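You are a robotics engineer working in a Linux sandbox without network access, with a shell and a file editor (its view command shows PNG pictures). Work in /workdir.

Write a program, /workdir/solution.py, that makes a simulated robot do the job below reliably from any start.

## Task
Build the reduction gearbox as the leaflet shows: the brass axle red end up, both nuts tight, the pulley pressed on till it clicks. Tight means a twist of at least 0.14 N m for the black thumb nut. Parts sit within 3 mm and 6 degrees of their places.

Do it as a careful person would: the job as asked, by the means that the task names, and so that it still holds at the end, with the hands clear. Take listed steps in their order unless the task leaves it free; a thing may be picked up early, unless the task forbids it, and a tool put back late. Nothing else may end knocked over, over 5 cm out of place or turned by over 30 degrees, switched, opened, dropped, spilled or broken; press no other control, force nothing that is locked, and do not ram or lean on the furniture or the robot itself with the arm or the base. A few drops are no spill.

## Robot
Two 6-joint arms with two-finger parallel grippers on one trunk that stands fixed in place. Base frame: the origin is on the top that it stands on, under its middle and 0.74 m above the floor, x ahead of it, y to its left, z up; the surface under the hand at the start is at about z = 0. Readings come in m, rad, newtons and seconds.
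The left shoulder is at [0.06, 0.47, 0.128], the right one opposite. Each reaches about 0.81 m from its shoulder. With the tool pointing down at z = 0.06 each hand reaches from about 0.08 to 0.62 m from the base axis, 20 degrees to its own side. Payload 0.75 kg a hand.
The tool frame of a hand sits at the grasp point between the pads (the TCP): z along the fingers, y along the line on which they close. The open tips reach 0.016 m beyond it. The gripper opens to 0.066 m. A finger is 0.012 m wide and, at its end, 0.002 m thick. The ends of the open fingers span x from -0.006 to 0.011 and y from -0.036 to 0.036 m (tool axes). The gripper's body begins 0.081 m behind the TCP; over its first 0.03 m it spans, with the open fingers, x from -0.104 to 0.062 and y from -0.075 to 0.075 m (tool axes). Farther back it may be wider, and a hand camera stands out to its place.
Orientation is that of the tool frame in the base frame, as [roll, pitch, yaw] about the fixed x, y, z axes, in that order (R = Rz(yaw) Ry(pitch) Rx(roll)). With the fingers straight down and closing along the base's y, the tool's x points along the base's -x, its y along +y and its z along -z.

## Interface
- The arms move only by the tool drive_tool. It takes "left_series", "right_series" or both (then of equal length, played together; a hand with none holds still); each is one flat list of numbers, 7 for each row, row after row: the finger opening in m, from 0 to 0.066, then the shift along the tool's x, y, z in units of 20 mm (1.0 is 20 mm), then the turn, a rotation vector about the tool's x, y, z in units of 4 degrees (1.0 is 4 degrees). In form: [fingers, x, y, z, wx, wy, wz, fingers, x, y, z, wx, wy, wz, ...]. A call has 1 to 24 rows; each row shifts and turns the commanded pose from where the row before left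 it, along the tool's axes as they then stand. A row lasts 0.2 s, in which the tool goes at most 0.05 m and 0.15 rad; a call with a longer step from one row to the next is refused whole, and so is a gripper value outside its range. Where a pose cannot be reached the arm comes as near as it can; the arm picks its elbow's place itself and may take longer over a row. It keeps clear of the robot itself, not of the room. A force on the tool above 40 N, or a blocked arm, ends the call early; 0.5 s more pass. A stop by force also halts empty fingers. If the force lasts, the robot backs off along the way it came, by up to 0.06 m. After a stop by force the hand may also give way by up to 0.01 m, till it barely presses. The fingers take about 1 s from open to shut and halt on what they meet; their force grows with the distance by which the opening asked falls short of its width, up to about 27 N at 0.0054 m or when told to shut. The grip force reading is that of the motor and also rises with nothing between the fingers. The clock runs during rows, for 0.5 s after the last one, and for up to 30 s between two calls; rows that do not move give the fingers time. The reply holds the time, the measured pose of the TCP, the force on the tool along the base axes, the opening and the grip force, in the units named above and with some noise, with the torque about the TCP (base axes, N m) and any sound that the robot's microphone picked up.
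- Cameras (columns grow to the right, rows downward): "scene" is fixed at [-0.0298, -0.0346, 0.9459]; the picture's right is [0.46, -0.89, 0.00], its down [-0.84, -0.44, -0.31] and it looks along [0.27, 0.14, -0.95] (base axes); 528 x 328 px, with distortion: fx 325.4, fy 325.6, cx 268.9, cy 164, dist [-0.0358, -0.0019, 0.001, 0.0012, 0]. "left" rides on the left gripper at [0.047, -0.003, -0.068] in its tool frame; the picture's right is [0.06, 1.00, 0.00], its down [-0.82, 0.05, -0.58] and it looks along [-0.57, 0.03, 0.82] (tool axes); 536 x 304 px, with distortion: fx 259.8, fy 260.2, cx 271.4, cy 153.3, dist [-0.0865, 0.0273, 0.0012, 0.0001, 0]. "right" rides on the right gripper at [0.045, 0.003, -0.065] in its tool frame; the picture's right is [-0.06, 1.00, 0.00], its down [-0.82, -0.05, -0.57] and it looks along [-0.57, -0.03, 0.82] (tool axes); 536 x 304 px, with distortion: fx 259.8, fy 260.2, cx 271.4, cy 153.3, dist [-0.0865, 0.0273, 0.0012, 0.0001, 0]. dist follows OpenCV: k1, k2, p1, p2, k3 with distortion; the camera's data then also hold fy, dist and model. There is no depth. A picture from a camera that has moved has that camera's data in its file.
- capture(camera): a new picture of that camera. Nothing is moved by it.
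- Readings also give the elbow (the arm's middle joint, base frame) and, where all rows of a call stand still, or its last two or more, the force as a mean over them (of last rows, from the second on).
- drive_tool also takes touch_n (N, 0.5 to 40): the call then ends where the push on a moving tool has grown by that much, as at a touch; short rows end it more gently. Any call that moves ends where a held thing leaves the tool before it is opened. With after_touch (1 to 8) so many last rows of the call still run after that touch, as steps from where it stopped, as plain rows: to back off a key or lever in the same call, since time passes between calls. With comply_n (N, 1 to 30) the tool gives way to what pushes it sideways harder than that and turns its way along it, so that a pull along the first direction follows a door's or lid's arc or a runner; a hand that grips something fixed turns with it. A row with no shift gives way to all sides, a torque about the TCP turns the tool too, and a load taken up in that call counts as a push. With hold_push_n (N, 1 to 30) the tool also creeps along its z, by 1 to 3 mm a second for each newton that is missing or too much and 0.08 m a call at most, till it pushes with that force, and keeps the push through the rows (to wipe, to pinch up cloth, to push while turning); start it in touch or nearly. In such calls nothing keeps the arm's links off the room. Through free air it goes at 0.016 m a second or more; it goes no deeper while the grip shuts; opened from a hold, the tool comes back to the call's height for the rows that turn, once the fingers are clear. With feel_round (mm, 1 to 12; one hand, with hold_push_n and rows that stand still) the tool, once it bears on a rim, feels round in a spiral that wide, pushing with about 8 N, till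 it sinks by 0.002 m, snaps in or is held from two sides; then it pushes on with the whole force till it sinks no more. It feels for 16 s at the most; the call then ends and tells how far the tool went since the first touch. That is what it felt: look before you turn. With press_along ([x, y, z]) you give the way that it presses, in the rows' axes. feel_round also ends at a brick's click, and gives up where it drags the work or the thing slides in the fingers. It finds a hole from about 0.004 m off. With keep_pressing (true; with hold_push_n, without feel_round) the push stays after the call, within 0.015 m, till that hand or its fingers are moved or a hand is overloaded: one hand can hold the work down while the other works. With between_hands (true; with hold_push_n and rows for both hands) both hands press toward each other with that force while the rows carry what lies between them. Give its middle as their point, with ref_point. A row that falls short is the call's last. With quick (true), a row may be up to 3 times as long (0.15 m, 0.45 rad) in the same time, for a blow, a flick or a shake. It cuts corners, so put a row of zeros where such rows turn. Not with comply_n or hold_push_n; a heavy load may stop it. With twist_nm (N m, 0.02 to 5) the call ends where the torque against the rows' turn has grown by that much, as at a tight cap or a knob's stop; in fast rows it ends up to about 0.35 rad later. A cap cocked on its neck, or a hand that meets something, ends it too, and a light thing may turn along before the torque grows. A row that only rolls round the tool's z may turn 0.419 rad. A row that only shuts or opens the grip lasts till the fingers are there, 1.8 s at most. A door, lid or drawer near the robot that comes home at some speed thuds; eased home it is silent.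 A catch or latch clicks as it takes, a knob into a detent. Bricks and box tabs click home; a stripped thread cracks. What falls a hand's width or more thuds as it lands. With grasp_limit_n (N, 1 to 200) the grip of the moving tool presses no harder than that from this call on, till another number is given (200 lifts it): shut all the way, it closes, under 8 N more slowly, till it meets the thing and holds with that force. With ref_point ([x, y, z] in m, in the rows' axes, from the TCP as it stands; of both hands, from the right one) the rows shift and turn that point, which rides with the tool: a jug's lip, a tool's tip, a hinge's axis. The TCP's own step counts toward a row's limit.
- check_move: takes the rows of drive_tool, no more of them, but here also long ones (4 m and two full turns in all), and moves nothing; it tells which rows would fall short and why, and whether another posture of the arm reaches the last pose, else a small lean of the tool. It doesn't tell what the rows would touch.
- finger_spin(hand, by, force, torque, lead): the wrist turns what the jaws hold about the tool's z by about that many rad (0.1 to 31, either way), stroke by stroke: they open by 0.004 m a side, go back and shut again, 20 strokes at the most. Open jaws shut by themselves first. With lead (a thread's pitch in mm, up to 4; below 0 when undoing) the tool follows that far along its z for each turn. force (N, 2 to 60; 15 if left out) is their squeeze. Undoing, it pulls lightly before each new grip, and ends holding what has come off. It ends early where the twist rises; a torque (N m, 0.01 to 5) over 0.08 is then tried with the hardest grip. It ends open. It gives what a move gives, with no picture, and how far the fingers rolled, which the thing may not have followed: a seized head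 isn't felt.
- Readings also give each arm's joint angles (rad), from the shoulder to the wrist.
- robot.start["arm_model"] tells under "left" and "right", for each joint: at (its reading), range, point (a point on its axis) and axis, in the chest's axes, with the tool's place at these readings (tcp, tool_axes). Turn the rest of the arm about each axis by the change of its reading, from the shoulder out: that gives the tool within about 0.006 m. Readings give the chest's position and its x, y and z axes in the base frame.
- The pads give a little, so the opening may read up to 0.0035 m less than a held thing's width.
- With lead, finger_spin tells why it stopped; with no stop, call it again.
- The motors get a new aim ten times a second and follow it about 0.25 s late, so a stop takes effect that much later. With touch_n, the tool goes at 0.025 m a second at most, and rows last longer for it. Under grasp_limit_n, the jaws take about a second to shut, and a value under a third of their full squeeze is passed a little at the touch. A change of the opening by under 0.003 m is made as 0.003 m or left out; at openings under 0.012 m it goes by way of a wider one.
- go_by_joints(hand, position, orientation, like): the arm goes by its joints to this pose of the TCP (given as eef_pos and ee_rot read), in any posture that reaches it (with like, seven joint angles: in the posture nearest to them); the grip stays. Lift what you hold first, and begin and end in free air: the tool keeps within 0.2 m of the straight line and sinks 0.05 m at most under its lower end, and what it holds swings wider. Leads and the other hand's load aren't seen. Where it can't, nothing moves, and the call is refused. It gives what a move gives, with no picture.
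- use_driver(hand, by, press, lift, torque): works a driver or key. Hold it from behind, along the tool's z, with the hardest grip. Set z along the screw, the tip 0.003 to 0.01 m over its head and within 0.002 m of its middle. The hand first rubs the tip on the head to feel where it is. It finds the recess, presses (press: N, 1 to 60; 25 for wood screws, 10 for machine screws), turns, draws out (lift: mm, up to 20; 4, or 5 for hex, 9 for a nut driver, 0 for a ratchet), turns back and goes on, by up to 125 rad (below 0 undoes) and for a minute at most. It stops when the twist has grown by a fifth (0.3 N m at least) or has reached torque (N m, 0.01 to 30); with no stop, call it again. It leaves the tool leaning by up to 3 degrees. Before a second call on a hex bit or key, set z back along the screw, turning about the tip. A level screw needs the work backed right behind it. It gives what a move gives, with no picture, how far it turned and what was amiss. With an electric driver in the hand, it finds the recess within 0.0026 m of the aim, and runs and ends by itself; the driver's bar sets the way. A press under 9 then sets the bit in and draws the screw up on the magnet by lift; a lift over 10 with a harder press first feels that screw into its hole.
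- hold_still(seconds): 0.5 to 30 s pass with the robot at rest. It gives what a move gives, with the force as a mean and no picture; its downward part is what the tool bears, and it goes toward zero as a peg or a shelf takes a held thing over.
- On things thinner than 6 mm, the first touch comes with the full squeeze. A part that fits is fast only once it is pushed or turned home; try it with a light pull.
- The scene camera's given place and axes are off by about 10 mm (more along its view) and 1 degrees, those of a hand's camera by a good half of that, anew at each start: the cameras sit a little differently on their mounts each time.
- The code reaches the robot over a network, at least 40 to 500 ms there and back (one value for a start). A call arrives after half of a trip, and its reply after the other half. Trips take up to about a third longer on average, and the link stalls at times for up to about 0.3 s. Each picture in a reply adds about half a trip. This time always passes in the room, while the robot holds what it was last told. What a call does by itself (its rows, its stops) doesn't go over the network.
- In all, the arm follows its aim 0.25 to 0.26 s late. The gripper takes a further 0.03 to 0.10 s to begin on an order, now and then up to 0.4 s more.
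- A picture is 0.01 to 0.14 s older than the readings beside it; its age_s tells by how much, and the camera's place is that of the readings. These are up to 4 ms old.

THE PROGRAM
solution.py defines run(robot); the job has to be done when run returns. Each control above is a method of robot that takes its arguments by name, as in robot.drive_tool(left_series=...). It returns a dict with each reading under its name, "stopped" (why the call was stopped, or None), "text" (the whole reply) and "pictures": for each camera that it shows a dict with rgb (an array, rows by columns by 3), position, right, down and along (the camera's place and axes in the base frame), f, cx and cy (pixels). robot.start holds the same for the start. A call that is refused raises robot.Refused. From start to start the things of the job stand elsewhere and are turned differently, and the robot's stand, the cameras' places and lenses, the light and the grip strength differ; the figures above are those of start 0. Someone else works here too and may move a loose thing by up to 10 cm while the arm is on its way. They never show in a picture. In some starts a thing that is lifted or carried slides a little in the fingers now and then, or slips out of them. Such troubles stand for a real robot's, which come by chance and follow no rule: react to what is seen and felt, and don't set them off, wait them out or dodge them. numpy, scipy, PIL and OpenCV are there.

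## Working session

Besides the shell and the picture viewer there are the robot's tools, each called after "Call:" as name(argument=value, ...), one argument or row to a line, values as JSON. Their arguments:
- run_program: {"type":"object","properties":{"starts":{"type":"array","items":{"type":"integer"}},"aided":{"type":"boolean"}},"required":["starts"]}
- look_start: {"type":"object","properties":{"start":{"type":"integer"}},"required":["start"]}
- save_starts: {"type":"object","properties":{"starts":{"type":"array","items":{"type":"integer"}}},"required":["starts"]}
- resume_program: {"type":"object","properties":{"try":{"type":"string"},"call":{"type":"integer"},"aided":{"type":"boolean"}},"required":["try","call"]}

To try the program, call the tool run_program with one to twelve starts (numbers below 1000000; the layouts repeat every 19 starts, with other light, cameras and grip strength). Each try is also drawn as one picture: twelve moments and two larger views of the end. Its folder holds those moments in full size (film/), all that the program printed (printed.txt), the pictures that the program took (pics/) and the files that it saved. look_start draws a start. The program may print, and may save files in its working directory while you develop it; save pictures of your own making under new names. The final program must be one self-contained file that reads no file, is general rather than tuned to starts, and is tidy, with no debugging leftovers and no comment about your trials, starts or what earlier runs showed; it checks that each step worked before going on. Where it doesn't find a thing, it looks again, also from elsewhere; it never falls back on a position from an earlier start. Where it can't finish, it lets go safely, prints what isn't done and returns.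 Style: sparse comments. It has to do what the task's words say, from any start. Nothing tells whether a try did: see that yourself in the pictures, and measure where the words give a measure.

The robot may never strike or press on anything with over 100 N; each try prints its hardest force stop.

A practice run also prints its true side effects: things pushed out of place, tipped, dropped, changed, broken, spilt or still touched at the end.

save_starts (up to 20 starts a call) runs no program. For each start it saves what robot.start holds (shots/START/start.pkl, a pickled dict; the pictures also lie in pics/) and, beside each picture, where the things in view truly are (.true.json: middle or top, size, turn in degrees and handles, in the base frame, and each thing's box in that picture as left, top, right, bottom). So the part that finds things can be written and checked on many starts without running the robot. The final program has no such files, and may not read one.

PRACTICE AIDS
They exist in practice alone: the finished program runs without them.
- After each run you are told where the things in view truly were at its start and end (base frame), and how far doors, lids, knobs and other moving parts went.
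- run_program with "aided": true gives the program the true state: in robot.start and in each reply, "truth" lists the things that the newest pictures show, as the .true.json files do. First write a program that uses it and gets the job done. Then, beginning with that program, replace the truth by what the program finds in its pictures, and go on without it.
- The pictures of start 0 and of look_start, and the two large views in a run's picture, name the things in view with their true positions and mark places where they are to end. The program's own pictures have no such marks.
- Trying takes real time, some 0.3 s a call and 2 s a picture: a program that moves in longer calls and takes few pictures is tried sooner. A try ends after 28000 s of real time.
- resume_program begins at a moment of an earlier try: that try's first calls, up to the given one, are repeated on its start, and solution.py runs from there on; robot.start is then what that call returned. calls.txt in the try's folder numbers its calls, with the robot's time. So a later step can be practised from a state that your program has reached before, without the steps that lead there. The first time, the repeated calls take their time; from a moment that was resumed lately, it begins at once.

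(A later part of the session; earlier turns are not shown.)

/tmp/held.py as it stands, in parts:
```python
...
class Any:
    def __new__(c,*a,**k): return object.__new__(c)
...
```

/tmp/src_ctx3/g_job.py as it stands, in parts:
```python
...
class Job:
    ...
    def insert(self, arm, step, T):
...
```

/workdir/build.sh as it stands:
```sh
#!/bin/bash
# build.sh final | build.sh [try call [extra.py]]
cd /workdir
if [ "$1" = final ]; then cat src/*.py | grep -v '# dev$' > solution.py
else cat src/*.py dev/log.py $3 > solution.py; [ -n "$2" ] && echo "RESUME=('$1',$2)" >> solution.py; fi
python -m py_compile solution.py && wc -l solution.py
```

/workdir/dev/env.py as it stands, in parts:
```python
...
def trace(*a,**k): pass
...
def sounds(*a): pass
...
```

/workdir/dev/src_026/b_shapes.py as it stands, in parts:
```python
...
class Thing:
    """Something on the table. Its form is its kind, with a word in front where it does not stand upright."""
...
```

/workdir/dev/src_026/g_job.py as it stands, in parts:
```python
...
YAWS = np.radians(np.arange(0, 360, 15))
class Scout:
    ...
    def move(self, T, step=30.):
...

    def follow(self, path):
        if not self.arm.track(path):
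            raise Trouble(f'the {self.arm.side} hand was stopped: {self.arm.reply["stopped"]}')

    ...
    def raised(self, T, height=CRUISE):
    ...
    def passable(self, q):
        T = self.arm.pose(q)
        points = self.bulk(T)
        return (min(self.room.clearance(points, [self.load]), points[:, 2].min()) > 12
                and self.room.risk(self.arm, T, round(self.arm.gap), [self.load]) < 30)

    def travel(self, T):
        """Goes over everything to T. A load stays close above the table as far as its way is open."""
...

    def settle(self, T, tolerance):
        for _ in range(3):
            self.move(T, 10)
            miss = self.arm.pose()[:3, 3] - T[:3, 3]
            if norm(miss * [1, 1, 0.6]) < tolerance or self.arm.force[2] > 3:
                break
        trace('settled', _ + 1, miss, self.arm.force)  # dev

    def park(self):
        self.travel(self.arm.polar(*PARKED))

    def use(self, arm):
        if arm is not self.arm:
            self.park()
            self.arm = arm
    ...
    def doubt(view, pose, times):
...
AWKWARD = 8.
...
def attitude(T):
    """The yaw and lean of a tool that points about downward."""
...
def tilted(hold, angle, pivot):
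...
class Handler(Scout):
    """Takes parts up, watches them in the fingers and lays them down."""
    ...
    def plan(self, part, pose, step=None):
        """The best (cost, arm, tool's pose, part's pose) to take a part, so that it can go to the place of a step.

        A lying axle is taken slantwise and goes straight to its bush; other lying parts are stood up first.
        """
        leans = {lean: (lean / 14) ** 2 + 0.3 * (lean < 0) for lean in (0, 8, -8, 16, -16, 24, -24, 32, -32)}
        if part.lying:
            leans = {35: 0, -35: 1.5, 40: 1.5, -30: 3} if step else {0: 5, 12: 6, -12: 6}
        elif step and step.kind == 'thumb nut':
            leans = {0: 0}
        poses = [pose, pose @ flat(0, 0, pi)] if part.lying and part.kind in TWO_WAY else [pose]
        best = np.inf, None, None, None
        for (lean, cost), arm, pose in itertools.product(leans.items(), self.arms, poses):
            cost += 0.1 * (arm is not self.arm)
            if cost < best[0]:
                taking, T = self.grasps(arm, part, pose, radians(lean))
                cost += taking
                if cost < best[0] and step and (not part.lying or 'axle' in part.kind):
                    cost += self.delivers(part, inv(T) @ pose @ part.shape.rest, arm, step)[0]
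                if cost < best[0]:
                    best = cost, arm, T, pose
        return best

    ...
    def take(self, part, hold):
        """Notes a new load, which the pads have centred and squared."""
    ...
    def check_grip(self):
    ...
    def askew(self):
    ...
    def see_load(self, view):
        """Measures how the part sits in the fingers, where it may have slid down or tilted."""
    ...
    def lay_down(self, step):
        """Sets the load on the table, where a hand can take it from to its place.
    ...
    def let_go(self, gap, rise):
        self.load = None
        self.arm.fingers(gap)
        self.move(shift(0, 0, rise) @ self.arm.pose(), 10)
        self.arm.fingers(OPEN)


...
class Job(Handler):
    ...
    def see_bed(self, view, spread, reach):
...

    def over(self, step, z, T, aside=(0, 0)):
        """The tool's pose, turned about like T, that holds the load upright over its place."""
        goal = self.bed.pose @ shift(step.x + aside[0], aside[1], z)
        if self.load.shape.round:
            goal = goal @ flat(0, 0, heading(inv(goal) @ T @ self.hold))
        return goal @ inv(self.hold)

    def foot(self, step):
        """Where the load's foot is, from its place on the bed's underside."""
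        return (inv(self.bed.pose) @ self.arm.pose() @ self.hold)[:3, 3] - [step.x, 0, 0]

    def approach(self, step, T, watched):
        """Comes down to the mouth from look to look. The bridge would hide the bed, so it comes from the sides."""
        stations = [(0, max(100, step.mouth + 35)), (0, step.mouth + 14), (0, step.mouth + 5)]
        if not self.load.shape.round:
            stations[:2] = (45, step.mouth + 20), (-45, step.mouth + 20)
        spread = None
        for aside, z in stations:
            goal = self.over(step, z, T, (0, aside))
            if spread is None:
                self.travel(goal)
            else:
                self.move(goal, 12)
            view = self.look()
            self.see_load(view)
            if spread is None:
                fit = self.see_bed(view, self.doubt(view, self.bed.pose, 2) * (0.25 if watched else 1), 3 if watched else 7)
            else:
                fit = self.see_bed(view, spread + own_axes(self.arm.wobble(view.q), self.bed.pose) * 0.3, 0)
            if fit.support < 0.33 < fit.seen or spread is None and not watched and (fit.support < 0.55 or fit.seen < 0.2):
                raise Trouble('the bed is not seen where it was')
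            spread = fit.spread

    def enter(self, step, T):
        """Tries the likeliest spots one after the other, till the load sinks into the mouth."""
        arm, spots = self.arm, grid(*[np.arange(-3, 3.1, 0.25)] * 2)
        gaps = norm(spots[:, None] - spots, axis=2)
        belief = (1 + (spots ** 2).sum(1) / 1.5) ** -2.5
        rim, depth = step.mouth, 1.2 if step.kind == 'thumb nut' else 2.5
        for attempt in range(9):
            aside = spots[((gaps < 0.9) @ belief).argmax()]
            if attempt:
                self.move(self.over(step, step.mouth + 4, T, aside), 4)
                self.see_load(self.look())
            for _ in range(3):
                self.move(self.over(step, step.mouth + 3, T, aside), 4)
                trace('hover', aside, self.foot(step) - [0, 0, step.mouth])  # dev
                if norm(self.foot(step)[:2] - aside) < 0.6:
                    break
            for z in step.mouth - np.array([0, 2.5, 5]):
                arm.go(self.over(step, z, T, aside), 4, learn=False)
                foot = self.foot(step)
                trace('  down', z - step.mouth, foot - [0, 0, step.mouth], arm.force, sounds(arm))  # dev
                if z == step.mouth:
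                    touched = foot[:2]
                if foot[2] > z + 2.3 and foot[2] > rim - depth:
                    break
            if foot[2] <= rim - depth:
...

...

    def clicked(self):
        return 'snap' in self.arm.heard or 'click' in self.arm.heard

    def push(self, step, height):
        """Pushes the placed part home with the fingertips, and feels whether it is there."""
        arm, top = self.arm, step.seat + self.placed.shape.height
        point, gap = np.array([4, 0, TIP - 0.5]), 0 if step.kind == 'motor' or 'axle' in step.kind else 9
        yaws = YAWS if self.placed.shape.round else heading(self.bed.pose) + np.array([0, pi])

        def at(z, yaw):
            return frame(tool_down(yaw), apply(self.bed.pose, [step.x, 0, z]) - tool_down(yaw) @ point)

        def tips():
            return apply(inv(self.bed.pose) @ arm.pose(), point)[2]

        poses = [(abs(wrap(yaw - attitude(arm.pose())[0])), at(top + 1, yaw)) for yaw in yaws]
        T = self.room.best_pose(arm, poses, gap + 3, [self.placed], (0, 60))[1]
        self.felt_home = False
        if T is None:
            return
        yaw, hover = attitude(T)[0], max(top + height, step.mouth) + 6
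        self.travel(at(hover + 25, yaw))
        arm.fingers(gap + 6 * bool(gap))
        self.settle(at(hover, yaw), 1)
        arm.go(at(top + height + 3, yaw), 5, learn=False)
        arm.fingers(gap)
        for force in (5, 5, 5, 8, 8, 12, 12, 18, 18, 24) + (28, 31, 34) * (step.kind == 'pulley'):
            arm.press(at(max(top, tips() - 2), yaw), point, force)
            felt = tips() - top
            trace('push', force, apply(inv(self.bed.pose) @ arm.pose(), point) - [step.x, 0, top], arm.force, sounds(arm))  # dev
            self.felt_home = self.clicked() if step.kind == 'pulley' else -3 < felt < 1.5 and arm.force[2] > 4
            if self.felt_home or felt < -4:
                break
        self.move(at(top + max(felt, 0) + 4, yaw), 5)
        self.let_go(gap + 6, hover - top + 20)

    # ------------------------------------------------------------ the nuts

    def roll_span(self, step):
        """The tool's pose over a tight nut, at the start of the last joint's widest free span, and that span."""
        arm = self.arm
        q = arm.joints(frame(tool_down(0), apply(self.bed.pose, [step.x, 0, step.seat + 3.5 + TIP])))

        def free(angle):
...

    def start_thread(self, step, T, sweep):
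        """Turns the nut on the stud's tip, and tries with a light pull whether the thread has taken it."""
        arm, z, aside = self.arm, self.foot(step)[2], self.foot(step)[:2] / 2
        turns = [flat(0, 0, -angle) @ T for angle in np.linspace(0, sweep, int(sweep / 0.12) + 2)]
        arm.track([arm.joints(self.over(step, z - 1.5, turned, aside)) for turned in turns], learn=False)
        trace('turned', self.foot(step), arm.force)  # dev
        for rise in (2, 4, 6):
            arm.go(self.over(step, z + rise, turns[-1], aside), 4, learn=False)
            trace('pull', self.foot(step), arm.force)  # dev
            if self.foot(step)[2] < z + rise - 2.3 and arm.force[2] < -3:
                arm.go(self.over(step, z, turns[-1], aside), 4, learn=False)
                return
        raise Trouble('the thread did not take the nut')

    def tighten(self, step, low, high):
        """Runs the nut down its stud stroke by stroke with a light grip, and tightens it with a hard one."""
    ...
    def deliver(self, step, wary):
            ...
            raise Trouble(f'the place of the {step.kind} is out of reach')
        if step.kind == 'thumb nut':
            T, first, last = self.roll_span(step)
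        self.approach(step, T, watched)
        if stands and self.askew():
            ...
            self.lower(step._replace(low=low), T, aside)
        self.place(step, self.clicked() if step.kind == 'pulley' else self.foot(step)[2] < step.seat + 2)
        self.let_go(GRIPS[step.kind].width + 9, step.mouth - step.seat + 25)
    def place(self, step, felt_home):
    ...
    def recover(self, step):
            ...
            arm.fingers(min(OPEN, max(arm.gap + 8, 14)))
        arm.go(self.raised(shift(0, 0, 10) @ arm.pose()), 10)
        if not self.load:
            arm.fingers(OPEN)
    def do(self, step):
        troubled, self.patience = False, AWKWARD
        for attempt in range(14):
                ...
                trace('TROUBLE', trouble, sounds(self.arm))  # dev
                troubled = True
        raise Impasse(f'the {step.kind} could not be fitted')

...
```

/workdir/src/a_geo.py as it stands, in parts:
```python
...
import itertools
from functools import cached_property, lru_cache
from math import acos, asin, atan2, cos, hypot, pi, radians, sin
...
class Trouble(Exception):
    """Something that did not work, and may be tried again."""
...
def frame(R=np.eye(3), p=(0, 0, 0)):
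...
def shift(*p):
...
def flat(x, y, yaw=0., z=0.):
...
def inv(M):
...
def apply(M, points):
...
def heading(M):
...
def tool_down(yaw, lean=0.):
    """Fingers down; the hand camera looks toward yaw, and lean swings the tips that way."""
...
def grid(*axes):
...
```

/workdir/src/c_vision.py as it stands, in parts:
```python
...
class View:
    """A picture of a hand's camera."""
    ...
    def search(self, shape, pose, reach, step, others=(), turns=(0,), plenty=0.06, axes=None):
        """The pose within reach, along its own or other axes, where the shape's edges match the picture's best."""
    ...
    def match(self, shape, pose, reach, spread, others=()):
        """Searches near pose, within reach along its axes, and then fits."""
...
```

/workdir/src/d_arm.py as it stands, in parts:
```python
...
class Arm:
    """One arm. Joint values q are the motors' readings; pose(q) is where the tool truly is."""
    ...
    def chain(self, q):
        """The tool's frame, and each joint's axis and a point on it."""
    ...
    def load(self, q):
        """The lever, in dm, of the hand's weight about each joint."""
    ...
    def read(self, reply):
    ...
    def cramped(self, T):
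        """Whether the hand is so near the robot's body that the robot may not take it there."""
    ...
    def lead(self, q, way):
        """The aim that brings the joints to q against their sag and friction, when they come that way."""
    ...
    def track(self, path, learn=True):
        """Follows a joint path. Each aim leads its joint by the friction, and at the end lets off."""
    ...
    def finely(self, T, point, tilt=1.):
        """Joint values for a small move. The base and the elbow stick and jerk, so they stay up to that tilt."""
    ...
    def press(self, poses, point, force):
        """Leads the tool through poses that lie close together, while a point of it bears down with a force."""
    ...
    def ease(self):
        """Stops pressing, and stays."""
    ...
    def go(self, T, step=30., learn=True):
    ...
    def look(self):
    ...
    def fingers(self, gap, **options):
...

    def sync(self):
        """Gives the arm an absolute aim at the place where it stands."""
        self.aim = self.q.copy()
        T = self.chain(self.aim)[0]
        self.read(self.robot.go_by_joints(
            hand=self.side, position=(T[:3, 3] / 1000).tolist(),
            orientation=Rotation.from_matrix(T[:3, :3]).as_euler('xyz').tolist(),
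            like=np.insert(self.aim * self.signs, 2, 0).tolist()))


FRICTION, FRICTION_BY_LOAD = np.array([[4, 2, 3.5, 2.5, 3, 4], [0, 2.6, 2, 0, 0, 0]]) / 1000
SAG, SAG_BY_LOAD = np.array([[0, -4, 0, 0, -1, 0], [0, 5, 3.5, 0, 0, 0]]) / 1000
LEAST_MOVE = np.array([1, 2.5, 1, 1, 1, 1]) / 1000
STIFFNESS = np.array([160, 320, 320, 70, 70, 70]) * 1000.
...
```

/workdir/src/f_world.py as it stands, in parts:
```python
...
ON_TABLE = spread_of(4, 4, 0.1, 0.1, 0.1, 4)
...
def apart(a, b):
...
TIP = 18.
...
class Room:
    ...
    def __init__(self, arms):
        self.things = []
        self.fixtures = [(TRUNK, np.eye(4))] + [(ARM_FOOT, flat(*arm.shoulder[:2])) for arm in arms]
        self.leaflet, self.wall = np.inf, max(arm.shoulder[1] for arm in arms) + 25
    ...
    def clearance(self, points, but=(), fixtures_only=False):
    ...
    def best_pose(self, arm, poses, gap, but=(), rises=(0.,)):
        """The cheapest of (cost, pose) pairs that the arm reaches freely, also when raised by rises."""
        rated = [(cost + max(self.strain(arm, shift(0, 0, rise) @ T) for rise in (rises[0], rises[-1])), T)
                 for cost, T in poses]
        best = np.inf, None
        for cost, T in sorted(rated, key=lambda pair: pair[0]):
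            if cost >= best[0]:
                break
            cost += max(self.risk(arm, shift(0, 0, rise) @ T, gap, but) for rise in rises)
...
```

```bash
cd /workdir && cat > /tmp/ed.py <<'E'
def sub(f,a,b):
    s=open(f).read(); assert s.count(a)==1,(f,a,s.count(a)); open(f,'w').write(s.replace(a,b))
def between(f,a,b,new):
    s=open(f).read(); assert s.count(a)==1,(f,a,s.count(a)); i=s.index(a); j=s.index(b,i+1); open(f,'w').write(s[:i]+new+s[j:])
G='/workdir/src/g_job.py'
E
cp /tmp/ed.py dev/ed.py; python - <<'E'
exec(open('/workdir/dev/ed.py').read())
between(G,'    def see_load(self','        self.hold_support = fit.support','''    def see_load(self, view):
        """Measures how the part sits in the fingers, where it may have slid down or tilted."""
        self.check_grip()
        shape, holds = self.load.shape, [self.hold, self.taken][:1 + (self.hold is not self.taken)]
        fits = [view.match(shape, view.tool @ hold, (1, 1, 0), self.hold_spread) for hold in holds]
        fit = fits[-1] if fits[-1].support > fits[0].support + 0.03 else fits[0]
        if fit.support < max(0.45, 0.88 * self.hold_support):
            least, axes = fit.support + 0.1, flat(0, 0, attitude(view.tool)[0])
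            for tilt in np.radians([0, -8, 8, -16, 16, -24, 24, -32, 32]):
                pose = shift(0, 0, -4) @ view.tool @ tilted(self.hold, tilt, (2, 0, TIP - 7))
                pose = view.search(shape, pose, (2, 0, 6), 1., axes=axes)
                other = view.match(shape, pose, (0.5, 0.5, 0.5), self.hold_spread * 3)
                if other.support > least:
                    fit, least = other, other.support + 0.02
''')
E
cat > /tmp/held2.py <<'E'
exec(open('/workdir/dev/env.py').read())
import pickle
from multiprocessing import Pool
D=pickle.load(open('/tmp/held.pkl','rb'))
def mk(d,arm):
    v=View.__new__(View); v.__dict__.update(d); v.arm=arm; return v
def one(n):
    run,k,p,t,vs=D[n]; arm=Arm.__new__(Arm); arm.__dict__.update(p['arm']); p=mk(p,arm)
    part=Thing(k,flat(*t[0][:2],0,t[1])); f=p.match(part.shape,part.pose,(6,6,0),ON_TABLE)
    h=Handler.__new__(Handler); h.arm=arm; arm.gap=4.6; h.take(part,inv(p.tool)@f.pose); o=[]
    if t[2]>3: return f'{run} {k} skip'
    for d,x in vs[:9]:
        v=mk(d,arm); h.see_load(v); P=v.tool@h.hold; P0=v.tool@h.taken
        c=apply(P,[0,0,part.shape.height/2]); tilt=np.degrees(acos(min(1,P[2,2]))); 
        if x: o.append(f"{v.idx}:{h.hold_support:.2f} dz{(h.hold-h.taken)[2,3]:+.0f} dx{(h.hold-h.taken)[0,3]:+.0f} t{tilt:.0f}/{x[2]}"+('!!' if abs(tilt-x[2])>3.5 else ''))
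    return f'{run[4:]} {k[:2]} l{np.degrees(attitude(p.tool)[1]):.0f} {f.support:.2f} | '+' '.join(o)
with Pool(4) as P:
    for l in P.map(one,range(len(D))): print(l)
E
python /tmp/held2.py
```

```text
start0 st l8 0.65 | 149:0.71 dz+0 dx+1 t0/2
start0 st l8 0.65 | 168:0.78 dz-0 dx-1 t2/1 171:0.81 dz+0 dx-1 t1/3 174:0.87 dz+0 dx-1 t1/1 176:0.82 dz+1 dx-1 t0/1 178:0.88 dz+1 dx-1 t0/1 188:0.66 dz+0 dx-3 t2/3 191:0.64 dz+0 dx-2 t0/2
start1 st l0 0.66 | 128:0.64 dz-0 dx+0 t0/1 131:0.62 dz-0 dx-0 t5/5 134:0.69 dz-0 dx-0 t0/0 136:0.70 dz-0 dx-0 t0/0 138:0.73 dz-0 dx-0 t0/0 148:0.58 dz-0 dx-0 t1/0 151:0.60 dz-1 dx-1 t6/6 155:0.73 dz-0 dx-0 t1/1 157:0.82 dz-0 dx-0 t1/1
start1 st l8 0.71 | 192:0.69 dz-0 dx+0 t0/0 195:0.74 dz-0 dx+0 t2/2 198:0.69 dz-0 dx+0 t0/0 200:0.66 dz-0 dx+0 t0/1 202:0.71 dz-0 dx+1 t1/1 211:0.56 dz-1 dx+1 t1/1
start1 br l16 0.74 | 235:0.81 dz+0 dx+0 t0/1 238:0.71 dz+0 dx+0 t11/11 241:0.79 dz+0 dx+0 t0/0 243:0.79 dz-0 dx+0 t0/0 245:0.75 dz-0 dx+0 t0/0 252:0.72 dz-0 dx-1 t0/2 261:0.66 dz+0 dx-1 t1/1
start12 st l0 0.72 | 131:0.60 dz-0 dx-0 t0/2 134:0.73 dz-0 dx-1 t3/3 137:0.73 dz-1 dx-1 t1/0 139:0.71 dz+3 dx-3 t1/0 141:0.73 dz+3 dx-3 t1/1 148:0.53 dz+0 dx-0 t2/0 151:0.73 dz-0 dx-1 t3/3 154:0.75 dz-0 dx-1 t1/1 156:0.83 dz-0 dx-1 t1/1
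start12 st l-0 0.73 | 182:0.64 dz+0 dx+1 t0/2 185:0.67 dz-0 dx-1 t3/3 188:0.74 dz-1 dx-2 t3/2 190:0.83 dz-1 dx-2 t2/1 192:0.83 dz-1 dx-1 t2/1 201:0.77 dz-1 dx-1 t1/0
start12 br l0 0.70 | 218:0.80 dz-0 dx-0 t1/1 221:0.73 dz-0 dx-1 t4/4 224:0.76 dz-0 dx-1 t0/0 226:0.76 dz-0 dx-0 t0/0 228:0.78 dz-0 dx-1 t1/0 236:0.66 dz-0 dx+0 t0/0
start13 st l8 0.73 | 128:0.87 dz-0 dx-0 t2/1 131:0.89 dz-0 dx-0 t2/2 134:0.81 dz-0 dx-0 t0/1 136:0.86 dz-0 dx-0 t1/1 138:0.75 dz-0 dx+1 t1/1 147:0.79 dz-0 dx-1 t2/0
start13 st l-0 0.70 | 164:0.73 dz-0 dx+0 t0/0 167:0.87 dz-0 dx-0 t5/5 170:0.91 dz-0 dx-0 t0/0 172:0.88 dz-0 dx+0 t1/1 174:0.86 dz-1 dx+0 t0/0 181:0.71 dz-0 dx+1 t1/1
start13 br l0 0.66 | 204:0.68 dz+3 dx+2 t1/2 207:0.86 dz+3 dx+2 t6/7 210:0.82 dz+2 dx+2 t1/0 212:0.74 dz+2 dx+2 t1/1 214:0.74 dz+1 dx+2 t0/0 224:0.75 dz+1 dx+1 t1/1 227:0.82 dz+1 dx+3 t6/6 230:0.71 dz+1 dx+3 t1/1 232:0.77 dz+1 dx+3 t1/1
start2 st l-0 0.75 | 164:0.75 dz+0 dx+1 t1/1 167:0.81 dz-0 dx-0 t6/5 170:0.79 dz-0 dx-0 t0/0 172:0.72 dz-1 dx-0 t0/1 174:0.77 dz-1 dx-0 t1/0 182:0.66 dz-0 dx+1 t1/1
start2 st l8 0.71 | 201:0.79 dz+1 dx-2 t2/1 204:0.77 dz+1 dx-2 t2/2 207:0.78 dz+1 dx-2 t2/2 209:0.70 dz+1 dx-1 t0/0 211:0.79 dz+0 dx-1 t0/0 221:0.67 dz+0 dx-1 t1/2
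start2 br l8 0.74 | 238:0.82 dz-0 dx-1 t1/1 241:0.76 dz-0 dx-1 t2/2 244:0.78 dz-0 dx-1 t0/0 246:0.80 dz+0 dx-1 t1/1 248:0.79 dz+0 dx-1 t1/1 257:0.67 dz+0 dx-1 t2/2 260:0.78 dz+0 dx-1 t2/2 263:0.79 dz+0 dx-1 t0/0 265:0.79 dz+0 dx-1 t1/1
start3 st l0 0.77 | 126:0.82 dz-0 dx-0 t0/0 129:0.84 dz-0 dx-0 t5/5 132:0.87 dz-0 dx-0 t0/1 134:0.84 dz-0 dx-0 t0/1 136:0.75 dz+0 dx-1 t0/1 145:0.74 dz+0 dx+1 t2/1 148:0.83 dz-0 dx-0 t6/5 151:0.85 dz-0 dx-0 t0/1 153:0.87 dz-0 dx-0 t1/0
start3 st l0 0.72 | 187:0.78 dz-0 dx-0 t0/1 190:0.85 dz-0 dx-1 t6/5 193:0.86 dz-0 dx-1 t0/1 195:0.83 dz-1 dx-1 t0/1 197:0.81 dz-0 dx-1 t1/1 204:0.75 dz-0 dx-0 t1/1 207:0.88 dz-0 dx-1 t5/4 210:0.79 dz-0 dx-1 t1/2 212:0.81 dz-0 dx-1 t1/1
start3 br l-0 0.74 | 255:0.71 dz-0 dx+0 t1/0 258:0.78 dz+0 dx+0 t5/5 261:0.76 dz-0 dx+0 t0/0 263:0.74 dz-0 dx+1 t0/0 265:0.75 dz-0 dx+1 t1/0 273:0.63 dz+0 dx+1 t1/0 276:0.69 dz+0 dx+0 t5/4 279:0.79 dz+0 dx+0 t0/1 281:0.78 dz+0 dx+0 t1/0
start5 st l-0 0.73 | 180:0.79 dz+0 dx+1 t0/1 183:0.88 dz-0 dx-0 t4/5 186:0.86 dz-0 dx-0 t0/1 188:0.87 dz-0 dx+0 t0/1 190:0.92 dz-0 dx-0 t0/0 196:0.91 dz-0 dx-0 t0/0 202:0.92 dz+0 dx-0 t0/0 212:0.79 dz+0 dx+1 t1/0 215:0.90 dz-0 dx-0 t4/5
start5 st l-0 0.71 | 250:0.82 dz+0 dx+0 t1/1 253:0.85 dz+0 dx+0 t4/5 256:0.74 dz+0 dx+0 t0/1 258:0.85 dz-0 dx+0 t0/0 260:0.85 dz-0 dx+0 t0/1 269:0.78 dz-1 dx-1 t2/2
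start5 br l-0 0.74 | 287:0.78 dz-0 dx-0 t1/0 290:0.80 dz+0 dx-0 t5/5 293:0.73 dz+0 dx-0 t0/1 295:0.76 dz+0 dx-0 t0/0 297:0.74 dz+1 dx-0 t0/0 306:0.61 dz+1 dx+0 t1/1
start7 st l-0 0.76 | 126:0.82 dz+0 dx+1 t0/1 129:0.89 dz+0 dx+0 t5/5 132:0.84 dz+0 dx+0 t1/0 134:0.81 dz-0 dx+1 t0/1 136:0.86 dz-0 dx+1 t1/0 143:0.76 dz-0 dx+1 t0/1 146:0.87 dz-0 dx+1 t5/5 149:0.79 dz-0 dx+0 t1/2 151:0.83 dz-0 dx+0 t1/2
start7 st l0 0.68 | 197:0.76 dz-0 dx+0 t1/2 200:0.81 dz-0 dx-1 t7/7 203:0.79 dz-1 dx-1 t1/0 205:0.88 dz-1 dx-1 t1/0 207:0.86 dz-1 dx-1 t0/1 214:0.71 dz-1 dx-1 t0/1 217:0.85 dz-1 dx-2 t8/8 220:0.85 dz-1 dx-2 t1/1 222:0.89 dz-1 dx-2 t1/2
start7 br l8 0.70 | 250:0.81 dz+0 dx-0 t0/0 253:0.84 dz+1 dx-1 t3/3 256:0.79 dz+0 dx-1 t0/1 258:0.82 dz+0 dx-1 t0/1 260:0.82 dz+1 dx-0 t1/1 269:0.70 dz+1 dx-1 t1/0
start8 st l-0 0.76 | 141:0.70 dz-0 dx-0 t1/1 144:0.71 dz-0 dx-0 t4/5 147:0.71 dz-0 dx-0 t0/1 149:0.77 dz-0 dx-0 t0/0 151:0.82 dz-0 dx-1 t1/0 160:0.65 dz-0 dx+1 t1/0
start8 st l0 0.73 | 178:0.80 dz-0 dx-0 t1/1 181:0.73 dz-0 dx-1 t4/4 184:0.79 dz-0 dx-1 t0/1 186:0.74 dz-0 dx-1 t0/0 188:0.75 dz-0 dx-1 t1/0 197:0.75 dz-1 dx-2 t1/2
start8 br l0 0.74 | 214:0.73 dz-0 dx-0 t0/1 217:0.82 dz-0 dx-1 t4/5 220:0.76 dz-0 dx-0 t0/1 222:0.76 dz-0 dx-1 t0/1 224:0.74 dz-0 dx-0 t1/1 232:0.61 dz-0 dx+0 t0/0 235:0.82 dz-0 dx-1 t4/4 238:0.79 dz-0 dx-1 t1/0 240:0.82 dz-0 dx-1 t2/2
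start9 st l0 0.72 | 146:0.67 dz-0 dx+0 t1/0 149:0.72 dz-0 dx+0 t5/6 152:0.67 dz-0 dx+0 t0/0 154:0.79 dz-0 dx+1 t0/1 156:0.82 dz-1 dx+1 t0/0 164:0.68 dz-1 dx+1 t0/1 167:0.75 dz-1 dx+1 t5/6 170:0.65 dz-1 dx+1 t1/2 172:0.80 dz-1 dx+1 t2/2
start9 st l-0 0.71 | 254:0.77 dz-0 dx+1 t0/0 257:0.83 dz-0 dx-0 t4/5 260:0.71 dz-0 dx+0 t0/1 262:0.69 dz-0 dx+0 t0/0 264:0.74 dz-1 dx+0 t0/1 273:0.60 dz-1 dx+1 t1/1
start9 br l-0 0.74 | 298:0.79 dz-0 dx-0 t1/0
start4 st l8 0.78 | 140:0.79 dz-0 dx-0 t0/1 144:0.71 dz-0 dx-0 t1/1 146:0.87 dz-1 dx-0 t0/0 148:0.84 dz-1 dx+0 t0/0
start4 st l-8 0.58 | 176:0.60 dz-2 dx-3 t8/0!! 181:0.61 dz-2 dx-3 t16/23!! 183:0.65 dz-2 dx-3 t16/23!! 185:0.62 dz-2 dx-3 t16/23!!
start9 st l-0 0.69 | 141:0.71 dz-0 dx+0 t1/0 145:0.80 dz-0 dx+1 t0/0 147:0.81 dz-0 dx+0 t0/0 149:0.82 dz-0 dx+0 t0/0
start9 st l0 0.44 | 175:0.74 dz+2 dx+3 t0/0 179:0.81 dz+2 dx+3 t1/0 181:0.80 dz+2 dx+3 t1/0 183:0.75 dz+2 dx+3 t0/0
start9 br l-0 0.76 | 209:0.80 dz-0 dx-0 t0/0 214:0.77 dz-0 dx-0 t0/0 216:0.78 dz-0 dx+0 t0/1 218:0.77 dz+0 dx+0 t0/1 225:0.79 dz+0 dx+0 t0/0
```

```bash
cd /workdir && python - <<'E'
exec(open('/workdir/dev/ed.py').read())
sub(G,'''    def follow(self, path):
        if not self.arm.track(path):''','''    def follow(self, path, learn=True):
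        if not self.arm.track(path, learn):''')
sub(G,'''        return (min(self.room.clearance(points, [self.load]), points[:, 2].min()) > 12
                and self.room.risk''','''        return (min(self.room.clearance(points, [self.load]), points[:, 2].min()) > 12
                and not (T[2, 3] < 125 and self.arm.cramped(T))
                and self.room.risk''')
between(G,'    def settle(self','    def park(self','''    def settle(self, T, tolerance):
        """Brings the fingertips close to their place at T, unless they come to rest on something."""
        arm, tips = self.arm, np.array([0, 0, TIP])
        self.move(T, 10)
        for attempt in range(4):
            miss = apply(arm.pose(), tips) - apply(T, tips)
            if norm(miss * [1, 1, 0.5]) < tolerance or attempt == 3:
                break
            self.follow([arm.finely(T, tips, 1.5)], learn=abs(miss[2]) > 1.5 and T[2, 3] > 30)
        trace('settled', attempt, miss, self.arm.force)  # dev
        if norm(miss) > tolerance + 6:
            raise Trouble(f'the {arm.side} hand does not get to its place')

''')
sub(G,'''            leans = {0: 0}
''','''            leans = {0: 0}
        elif 'axle' in part.kind:
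            leans = {8: 0, 16: 0.7, 0: 1, 24: 2, 32: 4, -12: 12}
''')
sub(G,'''        self.load = None
        self.arm.fingers(gap)''','''        self.load = None
        self.arm.ease()
        self.arm.fingers(gap)''')
between(G,'    def over(self','    def foot(self','''    def over(self, step, z, T, aside=(0, 0), turn=0.):
        """The tool's pose, turned about like T, that holds the load upright over its place."""
        goal = self.bed.pose @ shift(step.x + aside[0], aside[1], z)
        if self.load.shape.round:
            turn += heading(inv(goal) @ T @ self.hold)
        return goal @ flat(0, 0, turn) @ inv(self.hold)

''')
sub(G,"(0, step.mouth + 14), (0, step.mouth + 5)]","(0, step.mouth + 16), (0, step.mouth + 6)]")
between(G,'    def enter(self','    def clicked(self','''    def hover(self, step, T, aside):
        """Holds the load just above the mouth, and well over the spot."""
        for _ in range(4):
            foot = self.foot(step)
            clear = 2 < foot[2] - step.mouth < 9
            trace('hover', aside, foot - [0, 0, step.mouth])  # dev
            if clear and norm(foot[:2] - aside) < 0.4:
                break
            goal = self.over(step, foot[2] if clear else step.mouth + 6, T, aside if foot[2] > step.mouth + 2 else foot)
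            self.follow([self.arm.finely(goal, self.hold[:3, 3])], learn=False)

    def bear(self, step, T, aside, z, force, wiggle=0.):
        """Lets the load bear down toward height z, while it circles and turns a little."""
        turn = wiggle * (0.08 if self.load.shape.round else 0.008)
        round_trip = [(0, 0, 0), (1, 0, 1), (0, 1, -1), (-1, 0, 1), (0, -1, -1), (1, 0, 0), (0, 0, 0)]
        poses = [self.over(step, z, T, aside + wiggle * np.array(xy), turn * way)
                 for *xy, way in (np.repeat(round_trip, 2, 0) if wiggle else round_trip[:1])]
        self.arm.press(poses, self.hold[:3, 3], force)
        trace('  bear', force, wiggle, 'to', z, self.foot(step), self.arm.force, sounds(self.arm))  # dev
        self.check_grip()

    def sink(self, step, T, aside, goal, wiggles):
        """Lets the load sink to a height. Where it halts, each (force, size) of wiggles is tried."""
        while (z := self.foot(step)[2]) > goal:
            for force, size in [(4, 0), *wiggles]:
                self.bear(step, T, aside, min(z - 2.5, step.mouth - 1), force, size)
                if self.foot(step)[2] < max(z - 1, goal):
                    break
            else:
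                return False
        return True

    def enter(self, step, T, sweep):
        """Tries the likeliest spots one after the other, till the load sinks into the mouth or takes the thread."""
        spots = grid(*[np.arange(-3, 3.1, 0.25)] * 2)
        gaps = norm(spots[:, None] - spots, axis=2)
        belief = (1 + (spots ** 2).sum(1) / 1.5) ** -2.5
        for attempt in range(8):
            aside = spots[((gaps < 0.9) @ belief).argmax()]
            if attempt:
                self.move(self.over(step, step.mouth + 7, T, self.foot(step)), 4)
                self.see_load(self.look())
            self.hover(step, T, aside)
            if self.sink(step, T, aside, step.mouth - 3.5, [(4, 0.8)] if sweep else [(5, 1), (9, 1.5)]) and not sweep:
                return (aside + self.foot(step)[:2]) / 2
            if sweep and self.start_thread(step, T, sweep):
                return aside
            belief *= 1 - 0.85 * np.exp(-(norm(spots - aside, axis=1) / 1.1) ** 4)
        raise Trouble(f'the {step.kind} did not go in')

    def lower(self, step, T, aside):
        """Leads the load down to where it is let go."""
        self.sink(step, T, aside, step.low + 1.5, [(5, 1), (7, 1.5), (9, 2), (12, 2)])
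        z = self.foot(step)[2]
        if z > step.mouth - min(8, (step.mouth - step.low) / 2):
            raise Trouble(f'the {step.kind} did not go down')
        if step.low == step.seat and z > step.seat:
            self.bear(step, T, aside, z - 2, 4)

    def press_on(self, step, T, aside):
        """Presses the held pulley harder and harder, till it clicks."""
        self.sink(step, T, aside, step.seat + 3, [(5, 1), (7, 1.5)])
        for force in (8, 12, 16, 20, 24, 28, 31, 34):
            if self.clicked():
                return
            self.bear(step, T, aside, max(step.seat, self.foot(step)[2] - 1), force)

''')
between(G,'    def push(self','    # ------------------------------------------------------------ the nuts','''    def push(self, step, height):
        """Pushes the placed part home with the fingertips, and feels whether it is there."""
        part, top = self.placed, step.seat + self.placed.shape.height
        point, gap = np.array([6.5, 0, TIP + 0.5]), 0 if step.kind == 'motor' or 'axle' in step.kind else 9
        yaws = YAWS if part.shape.round else heading(self.bed.pose) + np.array([0, pi])

        def at(z, R):
            return frame(R, apply(self.bed.pose, [step.x, 0, z]) - R @ point)

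        def tips():
            return apply(inv(self.bed.pose) @ arm.pose(), point)[2]

        poses = [(lean / 10, at(top + 1, tool_down(yaw, radians(lean)))) for yaw in yaws for lean in (0, 10, 20, 30)]
        _, T, arm = min(((*self.room.best_pose(arm, poses, gap + 3, [part], (0, 60)), arm) for arm in self.arms),
                        key=lambda option: option[0] + 3 * (option[2] is not self.arm))
        self.felt_home = False
        if T is None:
            return
        self.use(arm)
        R, hover = T[:3, :3], max(top + height, step.mouth) + 7
        self.travel(at(hover + 25, R))
        self.see_bed(view := self.look(), self.doubt(view, self.bed.pose, 1.5), 3)
        arm.fingers(gap + 6 * bool(gap))
        self.settle(at(hover, R), 1)
        self.settle(at(top + height + 6, R), 1)
        arm.fingers(gap)
        for force in (4, 8, 12, 18, 24) + (28, 31, 34) * (step.kind == 'pulley'):
            before = np.inf
            while top - 4 < tips() < before - 0.8:
                before = tips()
                arm.press([at(max(top - 1, before - 2.5), R)], point, force)
                trace('push', force, apply(inv(self.bed.pose) @ arm.pose(), point) - [step.x, 0, top], arm.force, sounds(arm))  # dev
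            felt = tips() - top
            self.felt_home = self.clicked() if step.kind == 'pulley' else -3 < felt < 1.5 and force > 4
            if self.felt_home or felt < -4:
                break
        self.move(at(top + max(felt, 0) + 5, R), 5)
        self.let_go(gap + 6, hover - top + 20)

''')
between(G,'    def start_thread(self','    def tighten(self','''    def start_thread(self, step, T, sweep):
        """Turns the nut on the stud's tip, and tries with a light pull whether the thread has taken it."""
        arm, point, start = self.arm, self.hold[:3, 3], self.foot(step)
        turns = np.linspace(0, sweep, int(sweep / 0.12) + 2)
        arm.press([self.over(step, start[2] - 1, T, start, -turn) for turn in turns], point, 3)
        turned = self.foot(step)
        trace('turned', turned, arm.force)  # dev
        for _ in range(2):
            arm.press([self.over(step, self.foot(step)[2] + 1, T, turned, -sweep)], point, -4)
            trace('pull', self.foot(step), arm.force)  # dev
        arm.ease()
        return self.foot(step)[2] < turned[2] + 1.8

''')
between(G,"        if step.kind == 'thumb nut':\n            T, first, last = self.roll_span(step)\n        self.approach","        self.place(step, self.clicked()",'''        sweep = 0
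        if step.kind == 'thumb nut':
            T, first, last = self.roll_span(step)
            sweep = min(2.5, last - first)
        self.approach(step, T, watched)
        if stands and self.askew():
            return self.lay_down(step)
        arm.heard = ''
        aside = self.enter(step, T, sweep)
        if sweep:
            self.place(step, False)
            self.turned = sweep
            return self.tighten(step, first, last)
        if step.kind == 'pulley':
            self.press_on(step, T, aside)
        else:
            self.lower(step._replace(low=low), T, aside)
''')
sub(G,'''        arm.go(self.raised(shift(0, 0, 10) @ arm.pose()), 10)
''','''        arm.go(self.raised(shift(0, 0, 10) @ arm.pose()), 10, learn=False)
        arm.sync()
''')
E
./build.sh
```

```text
2027 solution.py
```

```bash
cd /workdir && python - <<'E'
exec(open('/workdir/dev/ed.py').read())
f='src/d_arm.py'
between(f,'    def sync(self','FRICTION, FRICTION_BY_LOAD =','''    def sync(self):
        """Gives the arm an absolute aim at the place where it stands."""
        aim = self.lead(self.q, 0)
        T = self.chain(aim)[0]
        with suppress(self.robot.Refused):
            self.read(self.robot.go_by_joints(
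                hand=self.side, position=(T[:3, 3] / 1000).tolist(),
                orientation=Rotation.from_matrix(T[:3, :3]).as_euler('xyz').tolist(),
                like=np.insert(aim * self.signs, 2, 0).tolist()))
            self.aim = aim


''')
sub('src/a_geo.py','from functools','from contextlib import suppress\nfrom functools')
f='src/f_world.py'
sub(f,"        self.things = []\n","        self.things, self.mishaps = [], []\n")
sub(f,'''        """The cheapest of (cost, pose) pairs that the arm reaches freely, also when raised by rises."""
        rated = [(cost + max(''','''        """The cheapest of (cost, pose) pairs that the arm reaches freely, also when raised by rises.

        A pose like one at which something went wrong costs more.
        """
        poses = [(cost + 2 * sum(apart(T, M) < 30 and np.trace(T[:3, :3].T @ M[:3, :3]) > 2.95 for M in self.mishaps), T)
                 for cost, T in poses]
        rated = [(cost + max(''')
sub(G,"troubled, self.patience = False, AWKWARD","troubled, self.patience, self.room.mishaps = False, AWKWARD, []")
sub(G,"                troubled = True\n","                self.room.mishaps.append(self.arm.pose())\n                troubled = True\n")
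E
./build.sh
```

```text
2036 solution.py
```

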